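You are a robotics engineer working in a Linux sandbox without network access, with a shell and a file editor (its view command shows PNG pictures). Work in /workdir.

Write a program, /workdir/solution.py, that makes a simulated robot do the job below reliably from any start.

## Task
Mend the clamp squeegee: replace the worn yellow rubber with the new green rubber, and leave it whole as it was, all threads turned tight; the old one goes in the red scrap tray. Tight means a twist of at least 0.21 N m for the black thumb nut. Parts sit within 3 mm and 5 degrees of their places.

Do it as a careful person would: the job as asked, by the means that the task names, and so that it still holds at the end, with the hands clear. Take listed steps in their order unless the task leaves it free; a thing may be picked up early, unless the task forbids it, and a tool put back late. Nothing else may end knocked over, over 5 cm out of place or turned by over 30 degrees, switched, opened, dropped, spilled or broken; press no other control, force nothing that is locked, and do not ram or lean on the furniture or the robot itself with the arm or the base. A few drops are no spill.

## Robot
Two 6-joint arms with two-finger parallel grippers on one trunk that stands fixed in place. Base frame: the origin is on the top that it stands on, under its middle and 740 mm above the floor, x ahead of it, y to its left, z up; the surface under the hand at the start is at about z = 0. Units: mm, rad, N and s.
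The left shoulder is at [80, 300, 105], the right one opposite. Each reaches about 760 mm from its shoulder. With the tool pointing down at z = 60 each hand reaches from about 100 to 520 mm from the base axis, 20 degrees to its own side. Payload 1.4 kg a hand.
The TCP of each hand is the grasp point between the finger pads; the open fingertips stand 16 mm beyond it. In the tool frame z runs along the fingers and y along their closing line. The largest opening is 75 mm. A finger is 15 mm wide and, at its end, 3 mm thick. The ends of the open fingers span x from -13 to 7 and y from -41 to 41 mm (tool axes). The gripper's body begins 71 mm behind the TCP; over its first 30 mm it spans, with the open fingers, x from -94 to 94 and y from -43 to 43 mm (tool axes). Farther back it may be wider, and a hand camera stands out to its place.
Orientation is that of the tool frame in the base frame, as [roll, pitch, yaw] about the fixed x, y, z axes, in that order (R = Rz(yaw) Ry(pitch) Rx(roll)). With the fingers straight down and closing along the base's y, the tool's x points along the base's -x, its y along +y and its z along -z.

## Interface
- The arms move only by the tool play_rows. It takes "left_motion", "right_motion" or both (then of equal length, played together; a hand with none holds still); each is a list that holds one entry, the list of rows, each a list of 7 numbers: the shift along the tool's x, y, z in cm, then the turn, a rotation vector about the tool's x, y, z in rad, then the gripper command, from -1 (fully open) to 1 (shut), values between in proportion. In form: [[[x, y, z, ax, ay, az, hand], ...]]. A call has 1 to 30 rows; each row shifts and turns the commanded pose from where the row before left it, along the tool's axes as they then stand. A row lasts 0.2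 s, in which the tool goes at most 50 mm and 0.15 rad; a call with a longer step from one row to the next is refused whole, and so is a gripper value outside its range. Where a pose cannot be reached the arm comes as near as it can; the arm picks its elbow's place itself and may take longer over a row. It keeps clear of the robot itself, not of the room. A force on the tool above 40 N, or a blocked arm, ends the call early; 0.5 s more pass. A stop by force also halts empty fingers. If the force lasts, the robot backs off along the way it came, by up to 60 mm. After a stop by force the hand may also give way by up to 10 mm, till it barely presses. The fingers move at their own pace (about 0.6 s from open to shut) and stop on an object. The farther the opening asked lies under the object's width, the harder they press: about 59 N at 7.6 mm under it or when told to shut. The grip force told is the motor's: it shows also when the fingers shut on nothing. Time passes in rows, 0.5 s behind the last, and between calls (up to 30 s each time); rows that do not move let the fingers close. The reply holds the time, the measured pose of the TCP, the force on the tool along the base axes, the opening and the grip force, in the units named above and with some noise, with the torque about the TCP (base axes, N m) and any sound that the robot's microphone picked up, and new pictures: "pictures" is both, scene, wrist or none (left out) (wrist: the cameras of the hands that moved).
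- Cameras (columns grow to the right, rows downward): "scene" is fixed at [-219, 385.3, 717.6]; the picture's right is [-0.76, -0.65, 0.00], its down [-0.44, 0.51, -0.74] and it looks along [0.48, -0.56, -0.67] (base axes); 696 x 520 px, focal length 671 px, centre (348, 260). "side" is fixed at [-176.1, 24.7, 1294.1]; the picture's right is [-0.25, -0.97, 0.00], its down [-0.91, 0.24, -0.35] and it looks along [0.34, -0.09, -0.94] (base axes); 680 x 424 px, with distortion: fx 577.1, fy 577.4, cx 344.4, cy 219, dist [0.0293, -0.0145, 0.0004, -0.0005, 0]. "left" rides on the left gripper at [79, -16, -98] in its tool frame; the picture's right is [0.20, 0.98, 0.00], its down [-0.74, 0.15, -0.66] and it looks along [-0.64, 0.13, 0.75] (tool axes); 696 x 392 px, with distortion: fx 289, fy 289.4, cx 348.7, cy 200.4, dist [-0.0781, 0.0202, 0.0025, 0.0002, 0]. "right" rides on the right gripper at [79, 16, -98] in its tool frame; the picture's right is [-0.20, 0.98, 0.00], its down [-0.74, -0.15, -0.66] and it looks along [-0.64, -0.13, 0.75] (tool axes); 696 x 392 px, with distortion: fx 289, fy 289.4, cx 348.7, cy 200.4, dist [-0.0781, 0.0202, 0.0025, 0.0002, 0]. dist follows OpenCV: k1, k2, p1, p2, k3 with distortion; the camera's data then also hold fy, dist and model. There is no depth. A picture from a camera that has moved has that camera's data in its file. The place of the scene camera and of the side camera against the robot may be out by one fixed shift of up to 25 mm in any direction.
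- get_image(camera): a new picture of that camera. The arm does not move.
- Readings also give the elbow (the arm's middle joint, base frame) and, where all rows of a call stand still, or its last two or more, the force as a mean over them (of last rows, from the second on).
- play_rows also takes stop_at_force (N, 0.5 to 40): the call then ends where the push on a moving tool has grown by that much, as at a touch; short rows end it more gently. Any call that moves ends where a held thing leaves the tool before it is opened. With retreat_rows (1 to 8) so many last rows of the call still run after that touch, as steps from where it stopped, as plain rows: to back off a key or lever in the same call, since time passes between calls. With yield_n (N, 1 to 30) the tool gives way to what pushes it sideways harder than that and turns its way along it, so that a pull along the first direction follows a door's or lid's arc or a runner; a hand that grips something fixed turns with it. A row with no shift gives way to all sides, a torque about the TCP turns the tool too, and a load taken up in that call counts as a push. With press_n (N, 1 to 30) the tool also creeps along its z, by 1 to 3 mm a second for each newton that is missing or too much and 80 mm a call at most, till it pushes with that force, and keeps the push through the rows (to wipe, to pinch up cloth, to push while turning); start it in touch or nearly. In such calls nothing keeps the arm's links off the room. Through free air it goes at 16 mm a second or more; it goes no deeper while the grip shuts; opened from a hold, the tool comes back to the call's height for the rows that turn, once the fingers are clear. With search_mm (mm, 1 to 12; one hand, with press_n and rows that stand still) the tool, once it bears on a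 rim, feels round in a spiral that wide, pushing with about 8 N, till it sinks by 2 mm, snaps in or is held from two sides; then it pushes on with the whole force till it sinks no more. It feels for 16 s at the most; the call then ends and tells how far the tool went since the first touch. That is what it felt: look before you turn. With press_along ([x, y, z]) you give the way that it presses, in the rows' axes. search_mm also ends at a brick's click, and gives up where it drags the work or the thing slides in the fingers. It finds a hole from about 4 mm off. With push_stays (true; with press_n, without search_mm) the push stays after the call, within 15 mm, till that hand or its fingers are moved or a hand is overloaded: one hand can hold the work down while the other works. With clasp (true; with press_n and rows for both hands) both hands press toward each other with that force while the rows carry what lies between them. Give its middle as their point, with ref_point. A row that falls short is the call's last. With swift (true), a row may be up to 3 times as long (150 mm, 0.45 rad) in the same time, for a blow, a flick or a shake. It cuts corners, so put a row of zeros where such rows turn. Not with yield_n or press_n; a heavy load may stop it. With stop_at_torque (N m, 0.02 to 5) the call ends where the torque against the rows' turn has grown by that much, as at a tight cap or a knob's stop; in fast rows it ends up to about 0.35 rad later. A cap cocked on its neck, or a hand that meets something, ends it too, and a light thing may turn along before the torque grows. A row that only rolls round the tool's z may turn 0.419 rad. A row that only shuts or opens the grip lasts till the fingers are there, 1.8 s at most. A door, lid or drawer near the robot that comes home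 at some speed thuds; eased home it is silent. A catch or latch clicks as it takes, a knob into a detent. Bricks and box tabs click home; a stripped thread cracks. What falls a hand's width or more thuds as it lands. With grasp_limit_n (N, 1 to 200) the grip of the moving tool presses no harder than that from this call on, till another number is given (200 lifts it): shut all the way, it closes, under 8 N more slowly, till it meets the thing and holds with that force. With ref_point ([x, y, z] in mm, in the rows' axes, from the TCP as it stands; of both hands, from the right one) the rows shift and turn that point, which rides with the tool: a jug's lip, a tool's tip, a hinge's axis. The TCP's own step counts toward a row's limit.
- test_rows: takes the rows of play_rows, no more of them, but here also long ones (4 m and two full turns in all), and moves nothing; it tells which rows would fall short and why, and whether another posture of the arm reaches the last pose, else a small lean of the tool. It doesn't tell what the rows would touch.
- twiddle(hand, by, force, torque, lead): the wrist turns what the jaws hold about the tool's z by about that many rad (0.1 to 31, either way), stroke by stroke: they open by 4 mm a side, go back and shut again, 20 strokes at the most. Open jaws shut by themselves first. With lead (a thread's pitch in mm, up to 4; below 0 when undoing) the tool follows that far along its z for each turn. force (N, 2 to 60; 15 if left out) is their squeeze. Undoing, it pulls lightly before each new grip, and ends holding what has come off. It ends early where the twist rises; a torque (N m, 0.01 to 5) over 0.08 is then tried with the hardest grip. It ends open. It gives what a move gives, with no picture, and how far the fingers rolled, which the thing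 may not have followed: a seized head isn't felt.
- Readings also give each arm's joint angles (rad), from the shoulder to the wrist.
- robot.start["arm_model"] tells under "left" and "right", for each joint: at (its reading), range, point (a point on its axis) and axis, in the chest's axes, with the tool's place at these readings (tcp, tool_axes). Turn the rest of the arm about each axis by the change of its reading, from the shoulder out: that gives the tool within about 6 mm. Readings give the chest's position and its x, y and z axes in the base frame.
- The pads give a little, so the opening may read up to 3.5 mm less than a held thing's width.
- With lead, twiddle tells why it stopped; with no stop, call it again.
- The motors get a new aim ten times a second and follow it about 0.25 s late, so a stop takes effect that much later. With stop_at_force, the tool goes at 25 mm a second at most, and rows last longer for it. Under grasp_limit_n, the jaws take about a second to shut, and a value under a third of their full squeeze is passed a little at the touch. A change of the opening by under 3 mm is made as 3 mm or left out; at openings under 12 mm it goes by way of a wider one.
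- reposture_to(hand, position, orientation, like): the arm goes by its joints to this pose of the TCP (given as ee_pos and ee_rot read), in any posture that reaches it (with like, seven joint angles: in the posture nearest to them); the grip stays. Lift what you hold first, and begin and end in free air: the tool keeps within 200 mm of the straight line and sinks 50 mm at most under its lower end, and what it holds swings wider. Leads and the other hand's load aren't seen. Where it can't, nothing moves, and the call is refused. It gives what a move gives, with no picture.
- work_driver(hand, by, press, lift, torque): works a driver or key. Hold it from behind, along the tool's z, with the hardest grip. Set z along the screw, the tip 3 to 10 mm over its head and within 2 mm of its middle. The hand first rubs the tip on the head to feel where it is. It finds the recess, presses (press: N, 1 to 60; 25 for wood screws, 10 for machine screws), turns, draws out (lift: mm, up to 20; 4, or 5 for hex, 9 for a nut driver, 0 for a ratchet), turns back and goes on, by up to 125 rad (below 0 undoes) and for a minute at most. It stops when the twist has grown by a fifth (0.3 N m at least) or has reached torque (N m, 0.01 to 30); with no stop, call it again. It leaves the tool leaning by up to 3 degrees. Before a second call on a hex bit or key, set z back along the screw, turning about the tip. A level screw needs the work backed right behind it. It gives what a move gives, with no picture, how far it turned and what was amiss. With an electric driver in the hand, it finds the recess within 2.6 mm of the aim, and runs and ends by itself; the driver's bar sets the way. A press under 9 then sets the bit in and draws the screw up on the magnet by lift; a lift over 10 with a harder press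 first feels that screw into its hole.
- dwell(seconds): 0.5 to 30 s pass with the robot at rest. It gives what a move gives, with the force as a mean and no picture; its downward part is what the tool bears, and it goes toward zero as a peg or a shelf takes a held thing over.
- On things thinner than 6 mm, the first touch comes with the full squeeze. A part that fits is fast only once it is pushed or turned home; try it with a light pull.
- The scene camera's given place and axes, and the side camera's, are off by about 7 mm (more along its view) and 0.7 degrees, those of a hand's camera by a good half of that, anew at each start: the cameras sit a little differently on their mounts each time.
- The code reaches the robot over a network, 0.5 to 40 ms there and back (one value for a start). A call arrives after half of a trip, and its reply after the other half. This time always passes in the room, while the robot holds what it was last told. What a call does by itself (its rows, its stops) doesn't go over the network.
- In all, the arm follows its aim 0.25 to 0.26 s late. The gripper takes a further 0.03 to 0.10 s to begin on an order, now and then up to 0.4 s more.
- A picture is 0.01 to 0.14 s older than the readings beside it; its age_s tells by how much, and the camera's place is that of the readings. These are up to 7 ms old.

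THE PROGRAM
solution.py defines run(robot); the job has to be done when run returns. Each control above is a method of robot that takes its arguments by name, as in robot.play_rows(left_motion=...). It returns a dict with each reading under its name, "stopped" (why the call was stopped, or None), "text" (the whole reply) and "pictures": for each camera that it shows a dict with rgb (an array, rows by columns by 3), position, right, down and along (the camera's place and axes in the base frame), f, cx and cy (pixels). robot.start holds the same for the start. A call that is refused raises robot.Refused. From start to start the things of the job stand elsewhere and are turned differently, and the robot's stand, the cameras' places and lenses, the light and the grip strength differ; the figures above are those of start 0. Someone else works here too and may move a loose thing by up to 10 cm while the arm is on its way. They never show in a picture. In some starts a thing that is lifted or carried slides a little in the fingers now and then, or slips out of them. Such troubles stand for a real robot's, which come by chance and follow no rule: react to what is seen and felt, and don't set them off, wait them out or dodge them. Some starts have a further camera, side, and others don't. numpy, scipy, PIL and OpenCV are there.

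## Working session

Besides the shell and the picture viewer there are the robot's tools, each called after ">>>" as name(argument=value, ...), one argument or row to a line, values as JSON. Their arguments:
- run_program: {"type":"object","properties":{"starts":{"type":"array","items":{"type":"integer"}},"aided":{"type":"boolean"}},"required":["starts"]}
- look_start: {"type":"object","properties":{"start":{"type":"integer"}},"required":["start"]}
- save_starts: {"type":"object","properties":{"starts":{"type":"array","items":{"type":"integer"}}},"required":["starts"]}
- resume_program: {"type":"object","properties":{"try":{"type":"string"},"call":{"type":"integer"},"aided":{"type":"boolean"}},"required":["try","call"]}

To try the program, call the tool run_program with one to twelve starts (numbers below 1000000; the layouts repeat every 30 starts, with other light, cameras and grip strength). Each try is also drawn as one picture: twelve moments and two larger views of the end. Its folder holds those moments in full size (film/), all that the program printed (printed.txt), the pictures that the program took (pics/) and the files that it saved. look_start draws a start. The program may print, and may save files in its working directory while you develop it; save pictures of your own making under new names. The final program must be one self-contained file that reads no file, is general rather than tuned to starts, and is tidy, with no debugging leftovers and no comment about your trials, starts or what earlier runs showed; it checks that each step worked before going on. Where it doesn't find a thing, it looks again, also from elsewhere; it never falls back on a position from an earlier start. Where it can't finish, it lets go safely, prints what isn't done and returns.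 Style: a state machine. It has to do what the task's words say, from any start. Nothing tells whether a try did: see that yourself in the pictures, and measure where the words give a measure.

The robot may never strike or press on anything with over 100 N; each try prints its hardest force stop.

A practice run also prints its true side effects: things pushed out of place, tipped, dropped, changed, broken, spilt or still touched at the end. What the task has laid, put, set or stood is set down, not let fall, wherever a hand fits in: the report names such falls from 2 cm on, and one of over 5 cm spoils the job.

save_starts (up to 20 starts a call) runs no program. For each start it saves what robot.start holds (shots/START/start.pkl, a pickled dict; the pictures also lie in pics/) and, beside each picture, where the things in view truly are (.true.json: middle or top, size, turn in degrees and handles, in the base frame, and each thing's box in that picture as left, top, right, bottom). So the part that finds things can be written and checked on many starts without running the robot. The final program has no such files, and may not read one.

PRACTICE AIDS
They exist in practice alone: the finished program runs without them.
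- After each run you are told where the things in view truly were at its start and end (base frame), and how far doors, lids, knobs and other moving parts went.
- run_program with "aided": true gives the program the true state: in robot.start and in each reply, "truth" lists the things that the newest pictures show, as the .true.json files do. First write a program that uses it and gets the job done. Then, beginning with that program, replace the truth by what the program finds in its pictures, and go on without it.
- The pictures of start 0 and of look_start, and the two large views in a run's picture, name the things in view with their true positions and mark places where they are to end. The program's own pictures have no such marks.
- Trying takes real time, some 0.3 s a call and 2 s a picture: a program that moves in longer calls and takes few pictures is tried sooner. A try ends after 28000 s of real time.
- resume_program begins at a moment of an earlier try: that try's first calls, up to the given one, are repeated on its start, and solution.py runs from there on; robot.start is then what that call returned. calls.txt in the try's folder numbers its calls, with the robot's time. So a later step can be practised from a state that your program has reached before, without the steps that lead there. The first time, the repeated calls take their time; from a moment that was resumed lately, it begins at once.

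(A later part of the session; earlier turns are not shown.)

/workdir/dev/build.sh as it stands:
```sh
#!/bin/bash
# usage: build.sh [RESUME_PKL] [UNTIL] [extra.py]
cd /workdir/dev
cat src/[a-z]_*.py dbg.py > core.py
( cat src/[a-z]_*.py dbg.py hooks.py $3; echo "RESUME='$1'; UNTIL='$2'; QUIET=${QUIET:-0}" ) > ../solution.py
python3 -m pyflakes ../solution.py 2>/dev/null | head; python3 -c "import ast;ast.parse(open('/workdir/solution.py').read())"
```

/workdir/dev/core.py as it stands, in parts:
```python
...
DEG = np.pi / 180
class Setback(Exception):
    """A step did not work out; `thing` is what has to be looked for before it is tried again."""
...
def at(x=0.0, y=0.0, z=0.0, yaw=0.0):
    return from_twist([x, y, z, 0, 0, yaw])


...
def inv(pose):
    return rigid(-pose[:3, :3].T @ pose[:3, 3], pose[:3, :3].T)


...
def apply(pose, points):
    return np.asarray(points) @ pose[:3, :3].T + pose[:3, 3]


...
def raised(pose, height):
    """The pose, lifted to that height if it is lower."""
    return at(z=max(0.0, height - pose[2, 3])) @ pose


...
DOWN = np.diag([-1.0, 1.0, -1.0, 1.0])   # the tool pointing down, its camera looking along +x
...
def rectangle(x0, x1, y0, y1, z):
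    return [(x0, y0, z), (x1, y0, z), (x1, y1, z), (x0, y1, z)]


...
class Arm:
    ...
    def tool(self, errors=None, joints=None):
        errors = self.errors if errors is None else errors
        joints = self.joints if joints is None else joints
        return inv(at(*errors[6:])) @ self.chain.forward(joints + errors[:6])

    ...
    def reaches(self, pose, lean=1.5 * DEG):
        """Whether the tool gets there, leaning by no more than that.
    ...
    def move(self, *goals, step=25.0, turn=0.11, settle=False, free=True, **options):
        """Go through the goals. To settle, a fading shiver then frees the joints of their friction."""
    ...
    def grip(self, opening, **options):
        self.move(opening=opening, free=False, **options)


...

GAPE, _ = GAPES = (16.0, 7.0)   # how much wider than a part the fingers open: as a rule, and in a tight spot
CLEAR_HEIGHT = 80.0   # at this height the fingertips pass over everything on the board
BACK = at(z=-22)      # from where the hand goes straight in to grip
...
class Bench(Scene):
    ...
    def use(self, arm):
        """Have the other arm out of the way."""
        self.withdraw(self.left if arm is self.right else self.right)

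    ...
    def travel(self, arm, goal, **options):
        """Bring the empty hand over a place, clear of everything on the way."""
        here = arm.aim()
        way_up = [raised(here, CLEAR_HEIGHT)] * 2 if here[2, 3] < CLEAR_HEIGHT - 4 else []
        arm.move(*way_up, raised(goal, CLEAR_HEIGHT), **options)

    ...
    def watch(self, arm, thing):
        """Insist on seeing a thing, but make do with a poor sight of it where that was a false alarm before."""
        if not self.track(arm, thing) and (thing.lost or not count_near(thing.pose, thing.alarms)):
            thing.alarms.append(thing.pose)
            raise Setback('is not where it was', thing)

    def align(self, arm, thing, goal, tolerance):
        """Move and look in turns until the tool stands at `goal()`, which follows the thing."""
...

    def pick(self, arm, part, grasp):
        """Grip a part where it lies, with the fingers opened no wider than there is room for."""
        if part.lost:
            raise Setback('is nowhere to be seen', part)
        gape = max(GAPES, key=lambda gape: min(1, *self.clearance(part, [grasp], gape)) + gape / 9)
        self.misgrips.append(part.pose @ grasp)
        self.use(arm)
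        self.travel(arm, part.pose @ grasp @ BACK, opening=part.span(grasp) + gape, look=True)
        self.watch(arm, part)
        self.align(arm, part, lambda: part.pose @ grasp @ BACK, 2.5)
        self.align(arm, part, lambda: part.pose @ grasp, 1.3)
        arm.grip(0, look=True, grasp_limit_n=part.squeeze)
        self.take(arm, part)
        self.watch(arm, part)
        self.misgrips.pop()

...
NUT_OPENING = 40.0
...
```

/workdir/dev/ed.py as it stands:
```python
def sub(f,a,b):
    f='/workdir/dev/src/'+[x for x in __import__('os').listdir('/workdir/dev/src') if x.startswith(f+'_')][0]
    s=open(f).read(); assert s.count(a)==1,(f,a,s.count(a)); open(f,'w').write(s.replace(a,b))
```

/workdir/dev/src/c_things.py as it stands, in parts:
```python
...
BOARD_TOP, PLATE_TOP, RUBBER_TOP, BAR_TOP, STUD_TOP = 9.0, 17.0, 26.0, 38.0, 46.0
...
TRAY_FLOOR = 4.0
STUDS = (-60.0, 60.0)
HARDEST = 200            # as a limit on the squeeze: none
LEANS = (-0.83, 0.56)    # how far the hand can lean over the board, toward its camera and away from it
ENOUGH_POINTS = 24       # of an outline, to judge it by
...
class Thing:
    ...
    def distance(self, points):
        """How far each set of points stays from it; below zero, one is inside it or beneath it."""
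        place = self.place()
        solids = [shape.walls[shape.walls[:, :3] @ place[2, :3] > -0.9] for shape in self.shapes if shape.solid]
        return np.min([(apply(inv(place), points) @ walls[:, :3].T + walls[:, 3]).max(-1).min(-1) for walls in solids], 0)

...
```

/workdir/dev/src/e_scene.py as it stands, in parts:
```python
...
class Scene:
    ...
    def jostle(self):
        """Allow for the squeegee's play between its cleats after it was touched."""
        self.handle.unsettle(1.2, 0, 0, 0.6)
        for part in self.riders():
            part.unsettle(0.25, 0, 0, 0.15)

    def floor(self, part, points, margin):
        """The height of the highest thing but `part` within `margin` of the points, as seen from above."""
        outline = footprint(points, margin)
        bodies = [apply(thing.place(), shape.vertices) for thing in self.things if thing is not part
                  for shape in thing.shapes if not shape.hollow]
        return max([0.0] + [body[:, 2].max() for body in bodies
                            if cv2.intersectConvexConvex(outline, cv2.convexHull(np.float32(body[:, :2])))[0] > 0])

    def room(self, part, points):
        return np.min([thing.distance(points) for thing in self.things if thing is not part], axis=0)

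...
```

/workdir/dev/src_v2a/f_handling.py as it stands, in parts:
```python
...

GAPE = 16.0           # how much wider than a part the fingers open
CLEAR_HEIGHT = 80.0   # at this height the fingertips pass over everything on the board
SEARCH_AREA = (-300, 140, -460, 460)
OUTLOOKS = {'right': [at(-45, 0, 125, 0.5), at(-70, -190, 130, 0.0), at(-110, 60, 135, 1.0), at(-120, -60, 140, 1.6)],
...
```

```bash
cd /workdir && cat dev/hooks.py dev/dbg.py dev/off.py dev/ed.py dev/brief.sh; ls runs/032_start129/pics | sed -n 60,90p
```

```text
import sys, types, traceback, builtins
LOG = open('log.txt', 'w')
def print(*a):
    builtins.print(*a, file=LOG, flush=True)
    if str(a[0]).startswith(('Setback', 'The ', 'Not done', 'END')): builtins.print(f'c{NCALL[0]}', *a)
_accept, _play, _rises, _taccept, _add = Update.accept, Arm.play, Bench.squeegee_rises, Trial.accept, Search.add
LAST = [None]
def callers(skip=('fit', 'look', 'watch', 'move', 'play', 'play2', 'grip', 'step', 'run', 'main', '<lambda>', 'callers', 'work')):
    return '/'.join([f.name for f in traceback.extract_stack() if f.filename.endswith('solution.py') and f.name not in skip][-2:])
def accept(self):
    arm = LAST[0] = self.arm
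    prior = dict(errors=arm.errors, doubt=arm.doubt, sighted_at=arm.sighted_at, things={t.name: (t.pose, t.doubt) for t in self.scene.things})
    image = overlay(self); _accept(self); n = snap(self, arm, prior, image)
    print(f'  #{n}', ps(arm.tool(), 1), ms(self), 's%.0f' % self.strain,
          ('load' + ps(arm.load.place()) + ' in' + ps(arm.load.grasp @ arm.load.pose) + ' H' + ps(self.scene.handle.pose)) if arm.load else '')
    if ORIGIN: print('     T', true_places())
def taccept(self):
    _taccept(self); print(f'  #{snap(self, LAST[0], None, overlay(self))} try', ms(self), ps(self.place))
def add(self, view, camera):
    b = _add(self, view, camera); print('  try lead', ms(b), ps(b.place)); return b
def rises(self, arm):
    out = _rises(self, arm)
    if arm.force[2] <= -3: print('  RISES', [out])
    return out
Update.accept, Trial.accept, Search.add = accept, taccept, add
def play(self, commands, *a, **k):
    out = _play(self, commands, *a, **k); r = self.reply; s = self.side
    print(f"{r['time_s']:.0f} c{NCALL[0]} {s[0]} {callers()}", ps(self.tool(), 1), 'd', ps(inv(self.aim() @ DOWN) @ self.tool(), 1), 'F', np.round(r.get(s + '_mean force', self.force), 1), 'Mz', r[s + '_moment'][2], 'w', self.width, r[s + '_grasp_force'],
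          'STOP ' + str(out) if out else '', ' '.join(f'{k}={v}' for k, v in r.items() if 'sound' in k or 'heard' in k))
    return out
Arm.play, Bench.squeegee_rises = play, rises
NCALL, TRUTH, ORIGIN = [0], [[]], []
def true_places():
    if not ORIGIN: return ''
    return ' '.join('%s(%.0f %.0f %.0f y%.0f t%.0f)' % (t['name'][:4], *apply(inv(ORIGIN[0]), t['centre']), t['yaw'] + 90 - yaw_of(ORIGIN[0]) / DEG, t['tilt']) for t in TRUTH[0] if 'centre' in t and 'board' not in t['name'] and 'leaf' not in t['name'])
class Counting:
    def __init__(s, robot): s.r = robot; s.start = robot.start; s.Refused = robot.Refused
    def __getattr__(s, name):
        f = getattr(s.r, name)
        def g(**k):
            NCALL[0] += 1; r = f(**k)
            if r.get('truth'): TRUTH[0] = r['truth']
            odd = [l for l in r['text'].split('\n') if ('sound' in l or 'heard' in l or 'short' in l) and 'truth' not in l]
            if odd: print('   TEXT', odd)
            return r
        return g
def attach(job, robot): job.robot = job.left.robot = job.right.robot = robot
_step = Job.step
def step(self):
    robot = self.robot; attach(self, None); pickle.dump((self, NCALL[0], robot.start), open(f'cp_{NCALL[0]:03d}_{self.state.name}.pkl', 'wb')); attach(self, robot)
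    print('=====', self.state.name, 'call', NCALL[0])
    if self.state.name == UNTIL: raise SystemExit
    return _step(self)
Job.step = step
def upgrade(job, robot):
    fresh = Job(robot)
    for a, b in [(job, fresh), *zip(job.arms, fresh.arms)]:
        for k, v in b.__dict__.items(): a.__dict__.setdefault(k, v)
    for a, b in zip(job.things, fresh.things):
        a.__dict__ = {**b.__dict__, **{k: a.__dict__[k] for k in ('pose', 'holder', 'match', 'lost', 'doubt')}}
    job.setbacks = dict.fromkeys(State, 0)
def run(robot):
    m = types.ModuleType(__name__); m.__dict__.update(globals()); sys.modules[__name__] = m
    robot = Counting(robot)
    if RESUME:
        job, NCALL[0], robot.start = pickle.load(open(RESUME, 'rb')); attach(job, robot); upgrade(job, robot)
    else: job = Job(robot)
    ORIGIN.extend(at(*t['centre'][:2], 0, (t['yaw'] + 90) * DEG) for t in robot.start.get('truth', []) if t['name'] == 'clamp bar')
    try: main(job)
    except SystemExit: pass
    finally: LOG.flush()
def main(job):
    while job.state not in (State.DONE, State.FAILED): job.step()
    print('END', job.state.name, {k.name: v for k, v in job.setbacks.items() if v})

# ---- development hooks
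import pickle, os, time, copy
np.set_printoptions(precision=2, suppress=True, linewidth=220)
U6 = np.array([1, 1, 1, 1 / DEG, 1 / DEG, 1 / DEG])
FITS = []
SHORT = {'board': 'B', 'handle': 'H', 'scrap tray': 'T', 'worn rubber': 'old', 'new rubber': 'new', 'clamp bar': 'bar', 'right nut': 'n0', 'left nut': 'n1'}
def ps(T, tool=False):
    T = T @ DOWN if tool else T
    if tilt_of(T) > 2.6: return '(%.1f %.1f %.1f | upside %.0f)' % (*T[:3, 3], tilt_of(T) / DEG)
    e = to_twist(at(yaw=-yaw_of(T)) @ T)[3:] / DEG
    return '(%.1f %.1f %.1f | %.1f %.1f %.1f)' % (*T[:3, 3], e[0], e[1], yaw_of(T) / DEG)
def ms(fit):
    if isinstance(fit, Trial): return f"{SHORT[fit.thing.name]}:{fit.match:.2f} {np.round(fit.matches, 2)} m{fit.merit:.2f}"
    return ' '.join(f"{SHORT[t.name]}:{m:.2f}{'!' if t in fit.missed and m <= FAIR else ''}" for (t, m), f in zip(fit.matches.items(), fit.fitting) if len(f) >= 24)
def overlay(fit, s=1.25, k=-1):
    trial = isinstance(fit, Trial); view = fit.sights[k][0] if trial else fit.view
    im = cv2.resize(np.clip(view.rgb * np.where(view.hidden > 0, 0.8, 1)[..., None], 0, 255).astype(np.uint8), None, fx=s, fy=s, interpolation=cv2.INTER_CUBIC)
    parts = list(zip(fit.edges, fit.linearise(fit.change), fit.fitting))
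    for f, (miss, _), fitting in [parts[k]] if trial else parts:
        for u, n, w, e, ok in zip(f[1], f[2], f[3], miss, fitting):
            p = u + n * e
            cv2.circle(im, tuple(np.int32((p + .5) * s)), 0 if w == 0 else 1, (0, 255, 255) if w == 0 else (0, 0, 255) if ok else (255, 0, 255), -1)
    return im
def snap(fit, arm, prior, image):
    n = len(FITS); FITS.append(None)
    os.makedirs('fit', exist_ok=True)
    pickle.dump(dict(side=arm.side, pic=arm.reply['pictures'][arm.side], tool=arm.tool(), mount=arm.mount, width=arm.width, prior=prior,
                     joints=arm.joints, gain=arm.gain, errors=arm.errors, things={t.name: (t.place(), bool(t.holder), t.match) for t in fit.scene.things}), open(f'fit/{n:03d}.pkl', 'wb'))
    cv2.imwrite(f'fit/{n:03d}.jpg', image[..., ::-1], [1, 92])
    return n
from core import *
from scipy.optimize import least_squares
from mont import mont
class Fake:
    def __init__(s,n): s.start=pickle.load(open(f'/workdir/shots/{n%30}/start.pkl','rb'))
    def test_rows(s,**k): return dict(text='')
_f={}
GAINS=pickle.load(open('/workdir/tmp/gains.pkl','rb')) if os.path.exists('/workdir/tmp/gains.pkl') else {}
def state(run,i,prior=False,gain=not os.environ.get('NOGAIN')):
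    f=pickle.load(open(f'/workdir/runs/{run}/fit/{i:03d}.pkl','rb'))
    n=int(run.split('start')[1].split('_')[0])%30
    n=n if n<20 else 0
    if n not in _f: _f[n]=Fake(n)
    J=Job(_f[n]); A=getattr(J,f['side']); A.joints,A.errors,A.mount,A.width=f['joints'],f['errors'].copy(),f['mount'],f['width']; A.plan=A.sighted_at=A.joints
    if gain: A.gain=f.get('gain',GAINS.get((int(run.split('start')[1].split('_')[0]),f['side']),A.gain))
    A.reply=dict(pictures={f['side']:f['pic']}); A.doubt=np.diag((A.ERROR_DRIFT*2+1e-4)**2)
    for t in J.things:
        P,held,m=f['things'][t.name]; t.pose=P
        if held: t.holder=A; A.load=t; t.pose=inv(A.tool())@P; t.doubt=t.spread(1,1,1,1); t.conform(A.width)
    if prior:
        p=f['prior']; A.errors,A.doubt,A.sighted_at=p['errors'],p['doubt'],p['sighted_at']
        for t in J.things: t.pose,t.doubt=p['things'][t.name]
    return J,A,A.view()
def rays(v,U):
    K=np.array([[v.focal[0],0,v.centre[0]],[0,v.focal[1],v.centre[1]],[0,0,1]])
    n=cv2.undistortPointsIter(np.array(U,float).reshape(-1,1,2),K,np.array(v.dist,float),None,None,(3,30,1e-9)).reshape(-1,2);return np.c_[n,np.ones(len(n))]

def crop(fit,thing,r=45,s=4):
    im=overlay(fit,s); c=fit.view.project(apply(fit.in_camera(fit.change)[thing],thing.corners.mean(0)))
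    im=cv2.copyMakeBorder(im,r*s,r*s,r*s,r*s,cv2.BORDER_CONSTANT); x,y=np.int32(np.clip(c,0,fit.view.size-1)*s)
    im=im[y:y+2*r*s,x:x+2*r*s].copy(); cv2.putText(im,'%.2f'%fit.matches[thing],(4,16),0,.55,(255,255,255),2); return im
def sheet(ims,cols=5):
    ims=list(ims)+[np.zeros_like(ims[0])]*(-len(ims)%cols)
    cv2.imwrite('/workdir/tmp/m.png',np.vstack([np.hstack(ims[i:i+cols]) for i in range(0,len(ims),cols)])[...,::-1])
if os.environ.get('OLDNUT'):
    def _j(self, points, kinds, fitting):
        fits = shares(kinds, fitting)
        if 'hole' in fits: return min(fits['hole'], fitting.mean() + 0.1)
        return min(fits.get('hub', 0), fitting.mean())
    Nut.judge=_j; Nut.showing=Thing.showing
def sub(f,a,b):
    f='/workdir/dev/src/'+[x for x in __import__('os').listdir('/workdir/dev/src') if x.startswith(f+'_')][0]
    s=open(f).read(); assert s.count(a)==1,(f,a,s.count(a)); open(f,'w').write(s.replace(a,b))
#!/bin/bash
# brief.sh RUN FROM TO THING : compact log
awk -v a=" c$2 " -v b=" c$3 " 'index($0,a){p=1} p{print} index($0,b){exit}' /workdir/runs/$1/log.txt | python3 -c "
import sys,re
last=''; o=''
for l in sys.stdin:
    l=l.rstrip()
    if l.startswith('     T'):
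        t=' '.join(re.findall(r'(?:$4)[^(]*(\([^)]*\))',l))
        if t!=last: o+=' T'+t
        last=t
    elif re.match(r'\d+ c',l):
        m=re.match(r'\d+ (c\d+ . \S+ \([^)]*\)) d \(([^|]*)\|.*F (\[.*\]) Mz \S+ w (\S+) \S+(.*)',l); o+='\n'+re.sub(r'\.\d','',m[1])+' w'+m[4]+m[5][:40]
    elif ' try ' in l: o+=' |'+l
    elif 'RISES' in l: o+=' R'+re.search(r'\[.*\]',l)[0]
    elif l.startswith('  #'): o+=' '+l.split()[0]+' '+' '.join(re.findall(r'(?:$5):\S+|\S+!',l))+''.join(re.sub(r'\.\d','',x) for x in re.findall(r' load\([^)]*\)',l))
    else: o+='\n'+l[:150]
print(o)"
136_right.png
137_right.json
137_right.png
138_right.json
138_right.png
139_right.json
139_right.png
153_right.json
153_right.png
171_right.json
171_right.png
191_right.json
191_right.png
196_right.json
196_right.png
198_right.json
198_right.png
200_right.json
200_right.png
202_right.json
202_right.png
213_right.json
213_right.png
215_right.json
215_right.png
216_right.json
216_right.png
217_right.json
217_right.png
218_right.json
218_right.png
```

View /workdir/runs/032_start129/film.png

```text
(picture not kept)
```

```bash
cd /workdir/dev && cp -r src src_v2f && cat > e1.py <<'E'
from ed import sub
sub('c', "STUDS = (-60.0, 60.0)\n", "STUDS = (-60.0, 60.0)\nGROOVE = 32.0            # the middle of the gap between the rubber and the handle's grip\n")
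sub('f', "GAPE, _ = GAPES = (16.0, 7.0)   # how much wider than a part the fingers open: as a rule, and in a tight spot\n",
 "GAPE = 16.0           # how much wider than a part the fingers open\nGAPES = (GAPE, 7.0)   # the second is for a tight spot\n")
sub('f', '''    def pick(self, arm, part, grasp):
        """Grip a part where it lies, with the fingers opened no wider than there is room for."""
        if part.lost:
            raise Setback('is nowhere to be seen', part)
''', '''    def is_trapped(self, part):
        """Whether it lies down in the handle's groove, and the fingers have failed to get round it there."""
        x, y, z = apply(inv(self.handle.pose) @ part.pose, part.corners).T
        failures = sum(part.distance(tool[None, :3, 3]) < 15 for tool in self.misgrips)
        return failures > 1 and abs(x - GROOVE).max() < 28 and abs(y.mean()) < 100 and z.min() < RUBBER_TOP - 2

    def shove(self, part):
        """Push a part along the groove with the shut fingers, until it stands out at an end where there is room."""
        arm, handle = self.right, self.handle
        ys = apply(inv(handle.pose) @ part.pose, part.corners)[:, 1]

        def in_groove(y):
            return handle.pose @ at(GROOVE, y - 4, PLATE_TOP + 20, np.pi / 2) @ DOWN

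        for goal in (-130, -100, 130, -70):
            way, shift = np.sign(goal), goal - ys.mean()
            rear, front = np.array([ys.min(), ys.max()])[::way]
            start, end = rear - 25 * way, rear + shift - 10 * way
            beyond = apply(handle.pose, rectangle(GROOVE - 18, GROOVE + 18, 115 * way, front + shift, 0))
            if way * shift > 20 and self.floor(part, beyond, 5) < PLATE_TOP and all(
                    arm.reaches(in_groove(y), 8 * DEG) for y in (start, end)):
                self.use(arm)
                self.travel(arm, in_groove(start) @ BACK, opening=0, look=True)
                self.watch(arm, handle)
                self.align(arm, handle, lambda: in_groove(start), 1.5)
                arm.move(in_groove(end), step=5, free=False, stop_at_force=25)
                self.jostle()
                part.pose = handle.pose @ at(y=shift) @ inv(handle.pose) @ part.pose
                raise Setback('had to be pushed out of the groove', part)

    def pick(self, arm, part, grasp):
        """Grip a part where it lies, with the fingers opened no wider than there is room for."""
        if part.lost:
            raise Setback('is nowhere to be seen', part)
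        if self.is_trapped(part):
            self.shove(part)
''')
E
python e1.py
# section spacing
python - <<'E'
import glob
fs=sorted(glob.glob('/workdir/dev/src/*.py'))
for i,f in enumerate(fs):
    s=open(f).read().strip('\n')
    open(f,'w').write(('\n\n' if i else '')+s+'\n')
E
cat x4.py; cat x2.py | head -30; ./build.sh /workdir/runs/032_start129/cp_189_REMOVE_BAR.pkl SCRAP_OLD; sed -n 185,192p ../runs/032_start129/calls.txt | cut -c1-150
```

```text
def main(job):
    job.step(); arm = job.right; rng = np.random.default_rng(0); out = []
    for k in range(420):
        d, a = rng.uniform(110, 260), rng.uniform(-0.9, 1.0)
        foot = -arm.way_to(at())
        pose = at(*(foot + d * np.array([np.cos(a), np.sin(a)])), rng.choice([28, 45, 80, 125]), a + rng.uniform(-1.8, 1.8))
        t = rng.choice([0, 0.3, 0.55, 0.8]); b = rng.uniform(0, 6.28)
        pose = pose @ from_twist([0, 0, 0, t * np.cos(b), t * np.sin(b), 0]) @ DOWN
        q = arm.joints_for(pose, np.r_[arm.bearing(pose) + arm.errors[9], arm.rest[1:]])
        miss = to_twist(inv(pose) @ arm.tool(joints=q))
        if norm(miss[:3]) > 3 or norm(miss[3:]) > 1.5 * DEG: continue
        row = to_twist(inv(arm.chain.forward(arm.command)) @ arm.chain.forward(q)) * [.1, .1, .1, 1, 1, 1]
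        r = job.robot.test_rows(right_motion=[[[*row.tolist(), -1]]])
        out.append((pose, foot, q, r['text'], arm.reaches(pose)))
        if len(out) == 1: builtins.print({k: str(v)[:200] for k, v in r.items()})
    pickle.dump(out, open('tests.pkl', 'wb'))
    builtins.print(len(out), job.robot.dwell(seconds=0.5)['time_s'], arm.reply['time_s'])
# deliberate drops: DROP[0] = (part name, number of the carry, share of the way)
DROP = [None]
_play2 = Arm.play
def play2(self, commands, *a, **k):
    stack = [f.name for f in traceback.extract_stack()]
    if DROP[0] and self.load and SHORT[self.load.name] == DROP[0][0] and stack[-3] == 'carry':
        name, n, share = DROP[0]
        if n > 0: DROP[0] = (name, n - 1, share)
        else:
            DROP[0] = None; m = max(1, int(share * len(commands)))
            _play2(self, commands[:m], rest=0); _play2(self, commands[m:m + 1], opening=self.width + 14, rest=2); _play2(self, [], opening=3, look=True)
            print('The DROP', name, share, ps(self.tool(), 1), [x for x in true_places().replace(') ', ')|').split('|') if x[:3] == {'old': 'wor', 'new': 'new', 'bar': 'cla'}.get(name, 'bla')])
            return 'the held thing left the tool'
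    return _play2(self, commands, *a, **k)
Arm.play = play2
def do(job, state, drop=None):
    DROP[0] = drop; job.state = State[state]; job.setbacks = dict.fromkeys(State, 4); after = STEPS[STEPS.index(job.state) + 1]
    while job.state not in (after, State.GIVE_UP): job.step()
    if job.state is State.GIVE_UP: print('END gave up'); raise SystemExit
    print('The step is done:', state)
def main(job):
    do(job, 'SCRAP_OLD')
    for share in (0.35, 0.55, 0.75):
        job.fit_strip(job.old, PLATE_TOP)
        do(job, 'SCRAP_OLD', ('old', 0, share))
    do(job, 'FIT_NEW', ('new', 2, 0.75))
185 356.2 s play_rows
186 357.3 s play_rows
187 358.2 s play_rows
188 359.1 s play_rows
189 362.1 s play_rows
190 362.1 s test_rows
191 364.6 s play_rows
192 370.1 s test_rows
```

>>> resume_program(
  try="032_start129",
  call=189,
  aided=true,
)

```text
start 129: the program ran to its end; ended at 762 s after 238 calls; force stops 0; side effects: squeegee handle was pushed out of place; squeegee worn was dropped, not set down; picture: runs/033_start129/film.png
truly, at the start (base frame, mm): new green rubber middle [291.0, 209.0, 22.0], turned 4.0 degrees; clamp bar middle [334.0, -114.0, 32.0], turned -86.0 degrees; black thumb nut middle [330.0, -54.0, 46.0], turned -86.0 degrees; black thumb nut middle [338.0, -174.0, 46.0], turned -86.0 degrees; worn yellow rubber middle [324.0, -115.0, 21.0], turned -86.0 degrees; red scrap tray top [333.0, -385.0, 13.0], turned 4.0 degrees; red scrap tray middle [333.0, -385.0, 20.0], turned 4.0 degrees; squeegee handle middle [371.0, -111.0, 28.0], turned -86.0 degrees; squeegee board middle [314.0, -116.0, 9.0], turned -86.0 degrees; squeegee leaflet middle [578.0, -2.0, 133.0], turned -90.0 degrees
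truly, at the end (base frame, mm): new green rubber middle [291.0, 208.0, 22.0], turned 4.0 degrees; clamp bar middle [248.0, -15.0, 15.0], turned -116.0 degrees; black thumb nut middle [262.0, -99.0, 20.0], turned -71.0 degrees; black thumb nut middle [258.0, -124.0, 17.0], turned -76.0 degrees; worn yellow rubber middle [302.0, -163.0, 30.0], turned -162.0 degrees; red scrap tray top [333.0, -385.0, 13.0], turned 4.0 degrees; squeegee board middle [314.0, -116.0, 9.0], turned -86.0 degrees; squeegee handle middle [317.0, -209.0, 34.0], turned -162.0 degrees; squeegee leaflet middle [578.0, -2.0, 133.0], turned -90.0 degrees; red scrap tray middle [333.0, -385.0, 20.0], turned 4.0 degrees
c208 Setback (lift off the clamp bar): the clamp bar is hemmed in
c227 Setback (lift off the clamp bar): the clamp bar is hemmed in
c247 Setback (lift off the clamp bar): the clamp bar had to be pushed out of the groove
c285 Setback (lift off the clamp bar): the clamp bar is hemmed in
c338 Setback (lift off the clamp bar): the clamp bar is hemmed in
c376 Setback (lift off the clamp bar): the clamp bar is hemmed in
```

```bash
cd /workdir/dev && ./brief.sh 033_start129 228 430 'clam|sque' 'bar|H' | cut -c1-260
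```

```text
c228 r empty_hand/open_and_rise (26 -31 52 | -2 0 88) w49.9
c229 r empty_hand/open_and_rise (25 -32 71 | -1 0 88) w50.2
c230 r empty_hand/open_and_rise (26 -31 80 | -1 0 88) w50.2
===== REMOVE_BAR call 230
c232 r find/travel (-20 -12 125 | 0 0 25) w74.9 #8 H:0.86 bar:1.00 T(31 -10 23 y-1 t0) (37 -1 28 y0 t0)
c245 r shove/travel (29 110 80 | 0 -0 89) w0.0 #9 H:0.70 bar:0.96
c246 r shove/align (31 108 35 | 0 0 90) w0.0 #10 H:0.89 bar:0.92
c247 r pick/shove (31 9 34 | -0 -1 90) w0.0
Setback (lift off the clamp bar): the clamp bar had to be pushed out of the groove
===== RECOVER call 247
c248 r empty_hand/open_and_rise (30 8 36 | 0 -1 90) w24.6
c249 r empty_hand/open_and_rise (26 15 61 | 2 -2 90) w25.0
c250 r empty_hand/open_and_rise (26 15 80 | 2 -2 90) w25.3
===== REMOVE_BAR call 250
c252 r find/travel (-13 -103 130 | -1 -2 11) w25.3 #11 H:0.00! old:0.00! bar:0.00! T(-115 -123 111 y-78 t4) (-22 -110 121 y-78 t4) |  try lead bar:0.54 [0.54] m1.06 (3.0 -105.4 90.3 | -12.7 -19.0 -77.3)
c253 r find/travel (-48 -4 137 | -1 -1 28) w74.6 #12 H:0.13! old:0.00! bar:0.04! n0:0.30! n1:0.17! T(-123 -108 23 y-77 t10) (-24 -94 34 y-76 t4) |  try lead bar:0.52 [0.54 0.5 ] m0.80 (-2.7 -88.1 40.1 | -8.5 72.2 97.3)
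c254 r find/travel (-71 -192 138 | -0 -1 -0) w74.6 #13 H:0.00! old:0.00! bar:0.02! n0:0.00! n1:0.00! |  try lead bar:0.42 [0.62 0.44 0.21] m0.42 (-47.1 -93.2 33.8 | 1.8 -48.6 -78.5)
c255 r find/travel (-121 -60 144 | -0 0 91) w74.6 #14 H:0.09! old:0.00! bar:0.01! n0:0.30! |  try lead bar:0.84 [1.   0.91 0.61] m3.96 (-121.0 -108.7 17.4 | 9.7 -1.3 -76.3) |  #15 try bar:0.84 [1.   0.91 0.61] m3.96 (-121.0 -108.7 17.4 | 9.7 -1.3 -76.3)
c257 r find/travel (-69 -43 123 | 0 0 29) w74.6 #16 H:0.00 old:0.00! bar:0.97 n0:0.24! n1:0.00! |  try lead n0:1.00 [1.] m4.34 (-75.6 -4.6 8.8 | -0.1 0.1 1.1)
c260 r find/travel (-77 -5 125 | 0 0 77) w74.6 #17 H:0.09! old:0.00! bar:1.00 n0:0.22! n1:0.00! |  try lead n0:1.00 [1. 1.] m4.27 (-75.7 -4.8 8.8 | -0.2 0.1 -2.5) |  #18 try n0:1.00 [1. 1.] m4.27 (-75.7 -4.8 8.8 | -0.2 0.1 -2.5)
c262 r find/travel (-70 12 124 | -0 0 39) w74.6 #19 H:0.08! old:0.00! bar:1.00 |  try lead n1:1.00 [1.] m4.43 (-69.9 15.0 13.6 | 9.8 38.6 107.1)
c265 r find/travel (-70 16 125 | -0 -0 80) w74.6 #20 H:0.08! old:0.00! n1:0.00! |  try lead n1:1.00 [1. 1.] m4.50 (-71.2 14.8 14.6 | 12.0 37.8 104.2) |  #21 try n1:1.00 [1. 1.] m4.50 (-71.2 14.8 14.6 | 12.0 37.8 104.2)
   TEXT ["right hand would fall short: row 1 (row 1: the arm would meet the robot's body; short by 18.0 mm and 0.122 rad; no clear posture reaches the
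   TEXT ["right hand would fall short: row 1 (row 1: the arm would meet the robot's body; short by 19.0 mm and 0.122 rad; no clear posture reaches the
   TEXT ["right hand would fall short: row 1 (row 1: the arm would meet the robot's body; short by 35.0 mm and 0.227 rad; no clear posture reaches the
   TEXT ["right hand would fall short: row 1 (row 1: the arm would meet the robot's body; short by 36.0 mm and 0.227 rad; no clear posture reaches the
   TEXT ["right hand would fall short: row 1 (row 1: the arm would meet the robot's body; short by 50.0 mm and 0.297 rad; no clear posture reaches the
c283 r pick/travel (-118 -107 80 | -1 -10 13) w42.6 #22 H:0.00 old:0.00! bar:0.92
c284 r pick/align (-118 -106 56 | -2 -9 13) w42.6 #23 H:0.00 old:0.03! bar:0.92
c285 r pick/align (-115 -106 53 | -2 -9 13) w42.2
Setback (lift off the clamp bar): the clamp bar is hemmed in
===== RECOVER call 285
c286 r empty_hand/open_and_rise (-113 -106 71 | -2 -9 13) w42.6
c287 r empty_hand/open_and_rise (-113 -105 79 | -2 -9 13) w42.6
===== REMOVE_BAR call 287
c289 r find/travel (-19 -1 124 | -0 0 30) w74.6 #24 H:0.09! old:0.01! bar:0.37 T(-123 -108 23 y-76 t10) (-24 -94 34 y-76 t4) |  try lead H:0.62 [0.62] m1.54 (-19.6 -58.9 0.4 | 0.0 -0.0 -78.7)
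c292 r find/travel (-20 -59 126 | 0 -0 62) w74.6 #25 H:0.07! old:0.01! bar:0.36 |  try lead H:0.41 [0.67 0.15] m0.48 (-20.4 -59.0 -0.1 | 0.0 -0.0 -77.4)
c293 r find/travel (-20 -59 125 | -0 -0 -17) w74.6 #26 H:0.05! old:0.03! bar:0.48 |  try lead H:0.49 [0.7  0.13 0.64] m0.82 (-21.2 -58.4 1.2 | 0.2 -0.2 -78.7)
c294 r find/travel (-45 -0 126 | -0 -0 28) w74.6 #27 H:0.06! old:0.00! bar:0.39 |  try lead H:0.48 [0.15 0.62 0.68] m0.76 (-21.5 -58.3 0.9 | 0.1 -0.1 -78.1)
c295 r find/travel (-109 61 137 | 0 -0 57) w74.6 #28 H:0.06! old:0.00! bar:0.11 |  try lead H:0.59 [0.61 0.7  0.46] m1.15 (-20.3 -57.9 1.7 | 0.2 -0.2 -78.6)
c298 r find/travel (-21 -57 123 | 0 0 62) w74.6 #29 H:0.05! old:0.01! bar:0.52 |  try lead H:0.56 [0.65 0.49 0.54] m0.95 (-23.9 -56.4 3.6 | 0.3 -0.4 -77.8)
c299 r find/travel (-19 -58 124 | -0 -0 -17) w74.6 #30 H:0.04! old:0.00! bar:0.37 |  try lead H:0.58 [0.53 0.55 0.64] m1.04 (-24.6 -56.2 4.1 | 0.4 -0.4 -78.2)
c300 r find/travel (-119 -61 139 | -0 0 91) w74.6 #31 H:0.09! old:0.00! bar:0.33 |  try lead H:0.62 [0.66 0.64 0.57] m1.42 (-25.6 -56.0 4.4 | 0.4 -0.5 -77.5) |  #32 try H:0.62 [0.66 0.64 0.57] m1.42 (-25.6 -56.0 4.4 | 0.4 -0.5 -77.5)
c302 r find/travel (-19 -1 124 | 0 0 29) w74.6 #33 H:0.67 old:0.00! bar:0.47 |  try lead old:0.88 [0.88] m3.73 (-32.8 -56.8 23.3 | 3.4 0.3 -76.5)
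c305 r find/travel (-32 -57 125 | -0 -0 63) w74.6 #34 H:0.68 old:0.00! bar:0.32 |  try lead old:0.80 [0.88 0.72] m2.80 (-33.0 -56.9 22.9 | 3.6 0.6 -76.6) |  #35 try old:0.80 [0.88 0.72] m2.80 (-33.0 -56.9 22.9 | 3.6 0.6 -76.6)
   TEXT ["right hand would fall short: row 1 (row 1: the arm would meet the robot's body; short by 30.0 mm and 0.157 rad; no clear posture reaches the
   TEXT ["right hand would fall short: row 1 (row 1: the arm would meet the robot's body; short by 30.0 mm and 0.157 rad; no clear posture reaches the
   TEXT ["right hand would fall short: row 1 (row 1: the arm would meet the robot's body; short by 44.0 mm and 0.227 rad; no clear posture reaches the
   TEXT ["right hand would fall short: row 1 (row 1: the arm would meet the robot's body; short by 44.0 mm and 0.227 rad; no clear posture reaches the
   TEXT ["right hand would fall short: row 1 (row 1: the arm would meet the robot's body; short by 30.0 mm and 0.157 rad; no clear posture reaches the
   TEXT ["right hand would fall short: row 1 (row 1: the arm would meet the robot's body; short by 30.0 mm and 0.157 rad; no clear posture reaches the
   TEXT ["right hand would fall short: row 1 (row 1: the arm would meet the robot's body; short by 43.0 mm and 0.227 rad; no clear posture reaches the
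   TEXT ["right hand would fall short: row 1 (row 1: the arm would meet the robot's body; short by 43.0 mm and 0.227 rad; no clear posture reaches the
   TEXT ["right hand would fall short: row 1 (row 1: the arm would meet the robot's body; short by 28.0 mm and 0.157 rad; no clear posture reaches the
   TEXT ["right hand would fall short: row 1 (row 1: the arm would meet the robot's body; short by 29.0 mm and 0.157 rad; no clear posture reaches the
   TEXT ["right hand would fall short: row 1 (row 1: the arm would meet the robot's body; short by 43.0 mm and 0.227 rad; no clear posture reaches the
   TEXT ["right hand would fall short: row 1 (row 1: the arm would meet the robot's body; short by 43.0 mm and 0.227 rad; no clear posture reaches the
   TEXT ["right hand would fall short: row 1 (row 1: the arm would meet the robot's body; short by 14.0 mm and 0.087 rad; no clear posture reaches the
   TEXT ["right hand would fall short: row 1 (row 1: the arm would meet the robot's body; short by 15.0 mm and 0.087 rad; no clear posture reaches the
   TEXT ["right hand would fall short: row 1 (row 1: the arm would meet the robot's body; short by 12.0 mm and 0.07 rad; no clear posture reaches the 
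   TEXT ["right hand would fall short: row 1 (row 1: the arm would meet the robot's body; short by 15.0 mm and 0.087 rad; no clear posture reaches the
   TEXT ["right hand would fall short: row 1 (row 1: the arm would meet the robot's body; short by 12.0 mm and 0.07 rad; no clear posture reaches the 
   TEXT ["right hand would fall short: row 1 (row 1: the arm would meet the robot's body; short by 13.0 mm and 0.087 rad; no clear posture reaches the
c336 r pick/travel (-74 -94 79 | -2 -9 13) w34.6 #36 H:0.44 bar:0.89
c337 r pick/align (-75 -95 65 | -2 -9 13) w34.6 #37 H:0.39 bar:0.89
c338 r pick/align (-72 -95 57 | -2 -10 13) w34.6
Setback (lift off the clamp bar): the clamp bar is hemmed in
===== RECOVER call 338
c339 r empty_hand/open_and_rise (-73 -89 57 | -0 -10 13) w50.2
c340 r empty_hand/open_and_rise (-72 -89 73 | -0 -10 13) w50.6
c341 r empty_hand/open_and_rise (-72 -89 79 | -0 -9 13) w50.6
===== REMOVE_BAR call 341
c343 r find/travel (-111 -108 126 | 0 -0 19) w74.9 #38 H:0.64 bar:1.00 T(-123 -108 23 y-77 t10) (-24 -94 34 y-76 t4)
   TEXT ["right hand would fall short: row 1 (row 1: the arm would meet the robot's body; short by 31.0 mm and 0.052 rad; no clear posture reaches the
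   TEXT ["right hand would fall short: row 1 (row 1: the arm would meet the robot's body; short by 34.0 mm and 0.052 rad; no clear posture reaches the
   TEXT ["right hand would fall short: row 1 (row 1: the arm would meet the robot's body; short by 44.0 mm and 0.052 rad; no clear posture reaches the
   TEXT ["right hand would fall short: row 1 (row 1: the arm would meet the robot's body; short by 46.0 mm and 0.07 rad; no clear posture reaches the 
   TEXT ["right hand would fall short: row 1 (row 1: the arm would meet the robot's body; short by 30.0 mm and 0.052 rad; no clear posture reaches the
   TEXT ["right hand would fall short: row 1 (row 1: the arm would meet the robot's body; short by 32.0 mm and 0.052 rad; no clear posture reaches the
   TEXT ["right hand would fall short: row 1 (row 1: the arm would meet the robot's body; short by 44.0 mm and 0.052 rad; no clear posture reaches the
   TEXT ["right hand would fall short: row 1 (row 1: the arm would meet the robot's body; short by 45.0 mm and 0.07 rad; no clear posture reaches the 
   TEXT ["right hand would fall short: row 1 (row 1: the arm would meet the robot's body; short by 30.0 mm and 0.052 rad; no clear posture reaches the
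   TEXT ["right hand would fall short: row 1 (row 1: the arm would meet the robot's body; short by 31.0 mm and 0.052 rad; no clear posture reaches the
   TEXT ["right hand would fall short: row 1 (row 1: the arm would meet the robot's body; short by 42.0 mm and 0.052 rad; no clear posture reaches the
   TEXT ["right hand would fall short: row 1 (row 1: the arm would meet the robot's body; short by 43.0 mm and 0.052 rad; no clear posture reaches the
   TEXT ["right hand would fall short: row 1 (row 1: the arm would meet the robot's body; short by 15.0 mm and 0.017 rad; no clear posture reaches the
   TEXT ["right hand would fall short: row 1 (row 1: the arm would meet the robot's body; short by 17.0 mm and 0.035 rad; no clear posture reaches the
   TEXT ["right hand would fall short: row 1 (row 1: the arm would meet the robot's body; short by 14.0 mm and 0.017 rad; no clear posture reaches the
   TEXT ["right hand would fall short: row 1 (row 1: the arm would meet the robot's body; short by 16.0 mm and 0.035 rad; no clear posture reaches the
   TEXT ["right hand would fall short: row 1 (row 1: the arm would meet the robot's body; short by 14.0 mm and 0.017 rad; no clear posture reaches the
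   TEXT ["right hand would fall short: row 1 (row 1: the arm would meet the robot's body; short by 16.0 mm and 0.035 rad; no clear posture reaches the
c374 r pick/travel (-89 -99 81 | -2 -9 13) w34.2 #39 H:0.67 bar:0.89
c375 r pick/align (-89 -100 62 | -2 -9 13) w34.2 #40 H:0.68 bar:0.84
c376 r pick/align (-86 -99 56 | -2 -10 12) w34.2
Setback (lift off the clamp bar): the clamp bar is hemmed in
===== RECOVER call 376
c377 r empty_hand/open_and_rise (-85 -102 55 | -3 -10 12) w49.9
c378 r empty_hand/open_and_rise (-84 -100 71 | -2 -10 12) w50.2
c379 r empty_hand/open_and_rise (-83 -100 80 | -2 -10 12) w50.2
===== REMOVE_BAR call 379
c381 r find/travel (-111 -109 125 | -0 0 19) w74.9 #41 H:0.78 bar:1.00
   TEXT ["right hand would fall short: row 1 (row 1: the arm would meet the robot's body; short by 45.0 mm and 0.087 rad; no clear posture reaches the
   TEXT ["right hand would fall short: row 1 (row 1: the arm would meet the robot's body; short by 32.0 mm and 0.052 rad; no clear posture reaches the
   TEXT ["right hand would fall short: row 1 (row 1: the arm would meet the robot's body; short by 46.0 mm and 0.087 rad; no clear posture reaches the
   TEXT ["right hand would fall short: row 1 (row 1: the arm would meet the robot's body; short by 33.0 mm and 0.052 rad; no clear posture reaches the
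   TEXT ["right hand would fall short: row 1 (row 1: the arm would meet the robot's body; short by 31.0 mm and 0.052 rad; no clear posture reaches the
   TEXT ["right hand would fall short: row 1 (row 1: the arm would meet the robot's body; short by 43.0 mm and 0.07 rad; no clear posture reaches the 
   TEXT ["right hand would fall short: row 1 (row 1: the arm would meet the robot's body; short by 33.0 mm and 0.052 rad; no clear posture reaches the
   TEXT ["right hand would fall short: row 1 (row 1: the arm would meet the robot's body; short by 44.0 mm and 0.087 rad; no clear posture reaches the
   TEXT ["right hand would fall short: row 1 (row 1: the arm would meet the robot's body; short by 29.0 mm and 0.052 rad; no clear posture reaches the
   TEXT ["right hand would fall short: row 1 (row 1: the arm would meet the robot's body; short by 31.0 mm and 0.052 rad; no clear posture reaches the
   TEXT ["right hand would fall short: row 1 (row 1: the arm would meet the robot's body; short by 42.0 mm and 0.07 rad; no clear posture reaches the 
   TEXT ["right hand would fall short: row 1 (row 1: the arm would meet the robot's body; short by 43.0 mm and 0.087 rad; no clear posture reaches the
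   TEXT ["right hand would fall short: row 1 (row 1: the arm would meet the robot's body; short by 16.0 mm and 0.035 rad; no clear posture reaches the
   TEXT ["right hand would fall short: row 1 (row 1: the arm would meet the robot's body; short by 18.0 mm and 0.035 rad; no clear posture reaches the
   TEXT ["right hand would fall short: row 1 (row 1: the arm would meet the robot's body; short by 15.0 mm and 0.035 rad; no clear posture reaches the
   TEXT ["right hand would fall short: row 1 (row 1: the arm would meet the robot's body; short by 17.0 mm and 0.035 rad; no clear posture reaches the
   TEXT ["right hand would fall short: row 1 (row 1: the arm would meet the robot's body; short by 14.0 mm and 0.035 rad; no clear posture reaches the
   TEXT ["right hand would fall short: row 1 (row 1: the arm would meet the robot's body; short by 17.0 mm and 0.035 rad; no clear posture reaches the
c412 r pick/travel (-104 -102 80 | -2 -9 13) w33.6 #42 H:0.66 bar:0.85
c413 r pick/align (-105 -102 60 | -2 -9 12) w33.6 #43 H:0.65 bar:0.85
c414 r pick/align (-101 -100 43 | -1 -9 12) w33.3 #44 H:0.70 bar:0.88
c415 r pick/align (-100 -100 43 | -1 -9 13) w33.3 #45 H:0.70 bar:0.91
c416 r pick/align (-100 -100 43 | -1 -9 13) w33.3 #46 H:0.67 bar:0.91
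c417 r pick/align (-100 -100 43 | -1 -9 13) w33.3 #47 H:0.66 bar:0.88
c418 r pick/align (-100 -100 43 | -1 -9 13) w33.3 #48 H:0.66 bar:0.88
c419 r fetch/pick (-100 -101 43 | -1 -9 13) w27.5 #49 H:0.68 bar:0.86 load(-121 -107 17 | 9 -1 -76) T(-123 -108 23 y-76 t10) (-24 -94 34 y-76 t4)
c421 r carry/lift (-99 -103 86 | -2 -9 13) w27.5 #50 H:0.75 bar:0.90 load(-122 -110 61 | 8 -2 -76) T(-123 -111 66 y-76 t9) (-24 -94 34 y-76 t3)
c422 r carry/lift (-101 -103 94 | -2 -9 13) w27.5 #51 H:0.69 bar:0.87 load(-123 -109 70 | 8 -2 -76) T(-123 -110 74 y-76 t9) (-24 -94 34 y-76 t3)
c423 r park/carry (-64 127 43 | -0 0 59) w27.5 #52 bar:0.87 load(-76 103 19 | -0 -0 -30) T(-76 105 23 y-30 t1) (-24 -94 34 y-76 t3)
c424 r park/set_down (-66 126 34 | -0 0 60) w27.5
c425 r park/set_down (-66 127 31 | -0 -0 60) w27.5 #53 bar:0.90 load(-79 103 10 | -0 0 -29) T(-79 105 15 y-30 t0) (-24 -94 34 y-76 t3)
c426 r set_down/release (-68 124 28 | -0 0 60) w43.5
c427 r release/travel (-66 124 81 | -0 0 59) w43.5 #54 bar:1.00
===== SCRAP_OLD call 427
```

View /workdir/runs/033_start129/film.png

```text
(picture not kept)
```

```bash
cd /workdir/dev && cat > e1.py <<'E'
from ed import sub
sub('f', '''                self.jostle()
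                part.pose = handle.pose @ at(y=shift) @ inv(handle.pose) @ part.pose
''', '''                arm.move(in_groove(end - 8 * way), raised(in_groove(end - 8 * way), CLEAR_HEIGHT), step=8)
                self.jostle()
                part.pose = handle.pose @ at(y=shift) @ inv(handle.pose) @ part.pose
''')
sub('g', '''            arm.grip(max(NUT_OPENING, arm.width + GAPE))
''', '''            arm.grip(max(NUT_OPENING, arm.width + GAPE))
        if arm.width < arm.opening - 3:   # spread in a gap, the fingers would lift its walls
            arm.grip(max(0, arm.width - 8))
''')
E
python e1.py; ./build.sh /workdir/runs/032_start129/cp_230_REMOVE_BAR.pkl SCRAP_OLD
# how close does the width come to the opening asked in open_and_rise / travel in earlier runs?
grep -h "open_and_rise" ../runs/032_*/log.txt | awk '{for(i=1;i<=NF;i++) if($i=="w") print int($(i+1))}' | sort -n | uniq -c | tr '\n' ';'
```

```text
      1 26;     44 39;     84 40;     93 42;      5 43;     17 49;     20 50;      1 74;
```

>>> resume_program(
  try="032_start129",
  call=230,
  aided=true,
)

```text
start 129: the program ran to its end; ended at 740 s after 266 calls; force stops 0; side effects: none; picture: runs/034_start129/film.png
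truly, at the start (base frame, mm): new green rubber middle [291.0, 209.0, 22.0], turned 4.0 degrees; clamp bar middle [334.0, -114.0, 32.0], turned -86.0 degrees; black thumb nut middle [330.0, -54.0, 46.0], turned -86.0 degrees; black thumb nut middle [338.0, -174.0, 46.0], turned -86.0 degrees; worn yellow rubber middle [324.0, -115.0, 21.0], turned -86.0 degrees; red scrap tray top [333.0, -385.0, 13.0], turned 4.0 degrees; red scrap tray middle [333.0, -385.0, 20.0], turned 4.0 degrees; squeegee handle middle [371.0, -111.0, 28.0], turned -86.0 degrees; squeegee board middle [314.0, -116.0, 9.0], turned -86.0 degrees; squeegee leaflet middle [578.0, -2.0, 133.0], turned -90.0 degrees
truly, at the end (base frame, mm): new green rubber middle [291.0, 209.0, 22.0], turned 4.0 degrees; clamp bar middle [372.0, -208.0, 23.0], turned -86.0 degrees; black thumb nut middle [262.0, -105.0, 17.0], turned -73.0 degrees; black thumb nut middle [266.0, -164.0, 17.0], turned -17.0 degrees; worn yellow rubber middle [323.0, -115.0, 22.0], turned -86.0 degrees; red scrap tray top [330.0, -383.0, 13.0], turned 5.0 degrees; red scrap tray middle [330.0, -383.0, 20.0], turned 5.0 degrees; squeegee handle middle [371.0, -112.0, 28.0], turned -86.0 degrees; squeegee board middle [314.0, -116.0, 9.0], turned -86.0 degrees; squeegee leaflet middle [578.0, -2.0, 133.0], turned -90.0 degrees
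c248 Setback (lift off the clamp bar): the clamp bar had to be pushed out of the groove
c267 Setback (lift off the clamp bar): the handle is not where it was
c284 Setback (lift off the clamp bar): the handle is hemmed in
c303 Setback (lift off the clamp bar): the handle is hemmed in
c322 Setback (lift off the clamp bar): the handle is hemmed in
c341 Setback (lift off the clamp bar): the handle is hemmed in
c360 Setback (lift off the clamp bar): the handle is hemmed in
c379 Setback (lift off the clamp bar): the handle is hemmed in
c402 Setback (lift off the clamp bar): the handle cannot be lined up with
c421 Setback (lift off the clamp bar): the handle is hemmed in
c444 Setback (lift off the clamp bar): the handle cannot be lined up with
c467 Setback (lift off the clamp bar): the handle cannot be lined up with
c490 Setback (lift off the clamp bar): the handle cannot be lined up with
c496 Not done: lift off the clamp bar; lay the worn rubber in the scrap tray; put the new rubber on the studs; put the clamp bar back; start the right nut; start the left nut; tighten the left nut; tighten the right nut; check the mended squeegee
c496 END FAILED {'REMOVE_BAR': 13}
```

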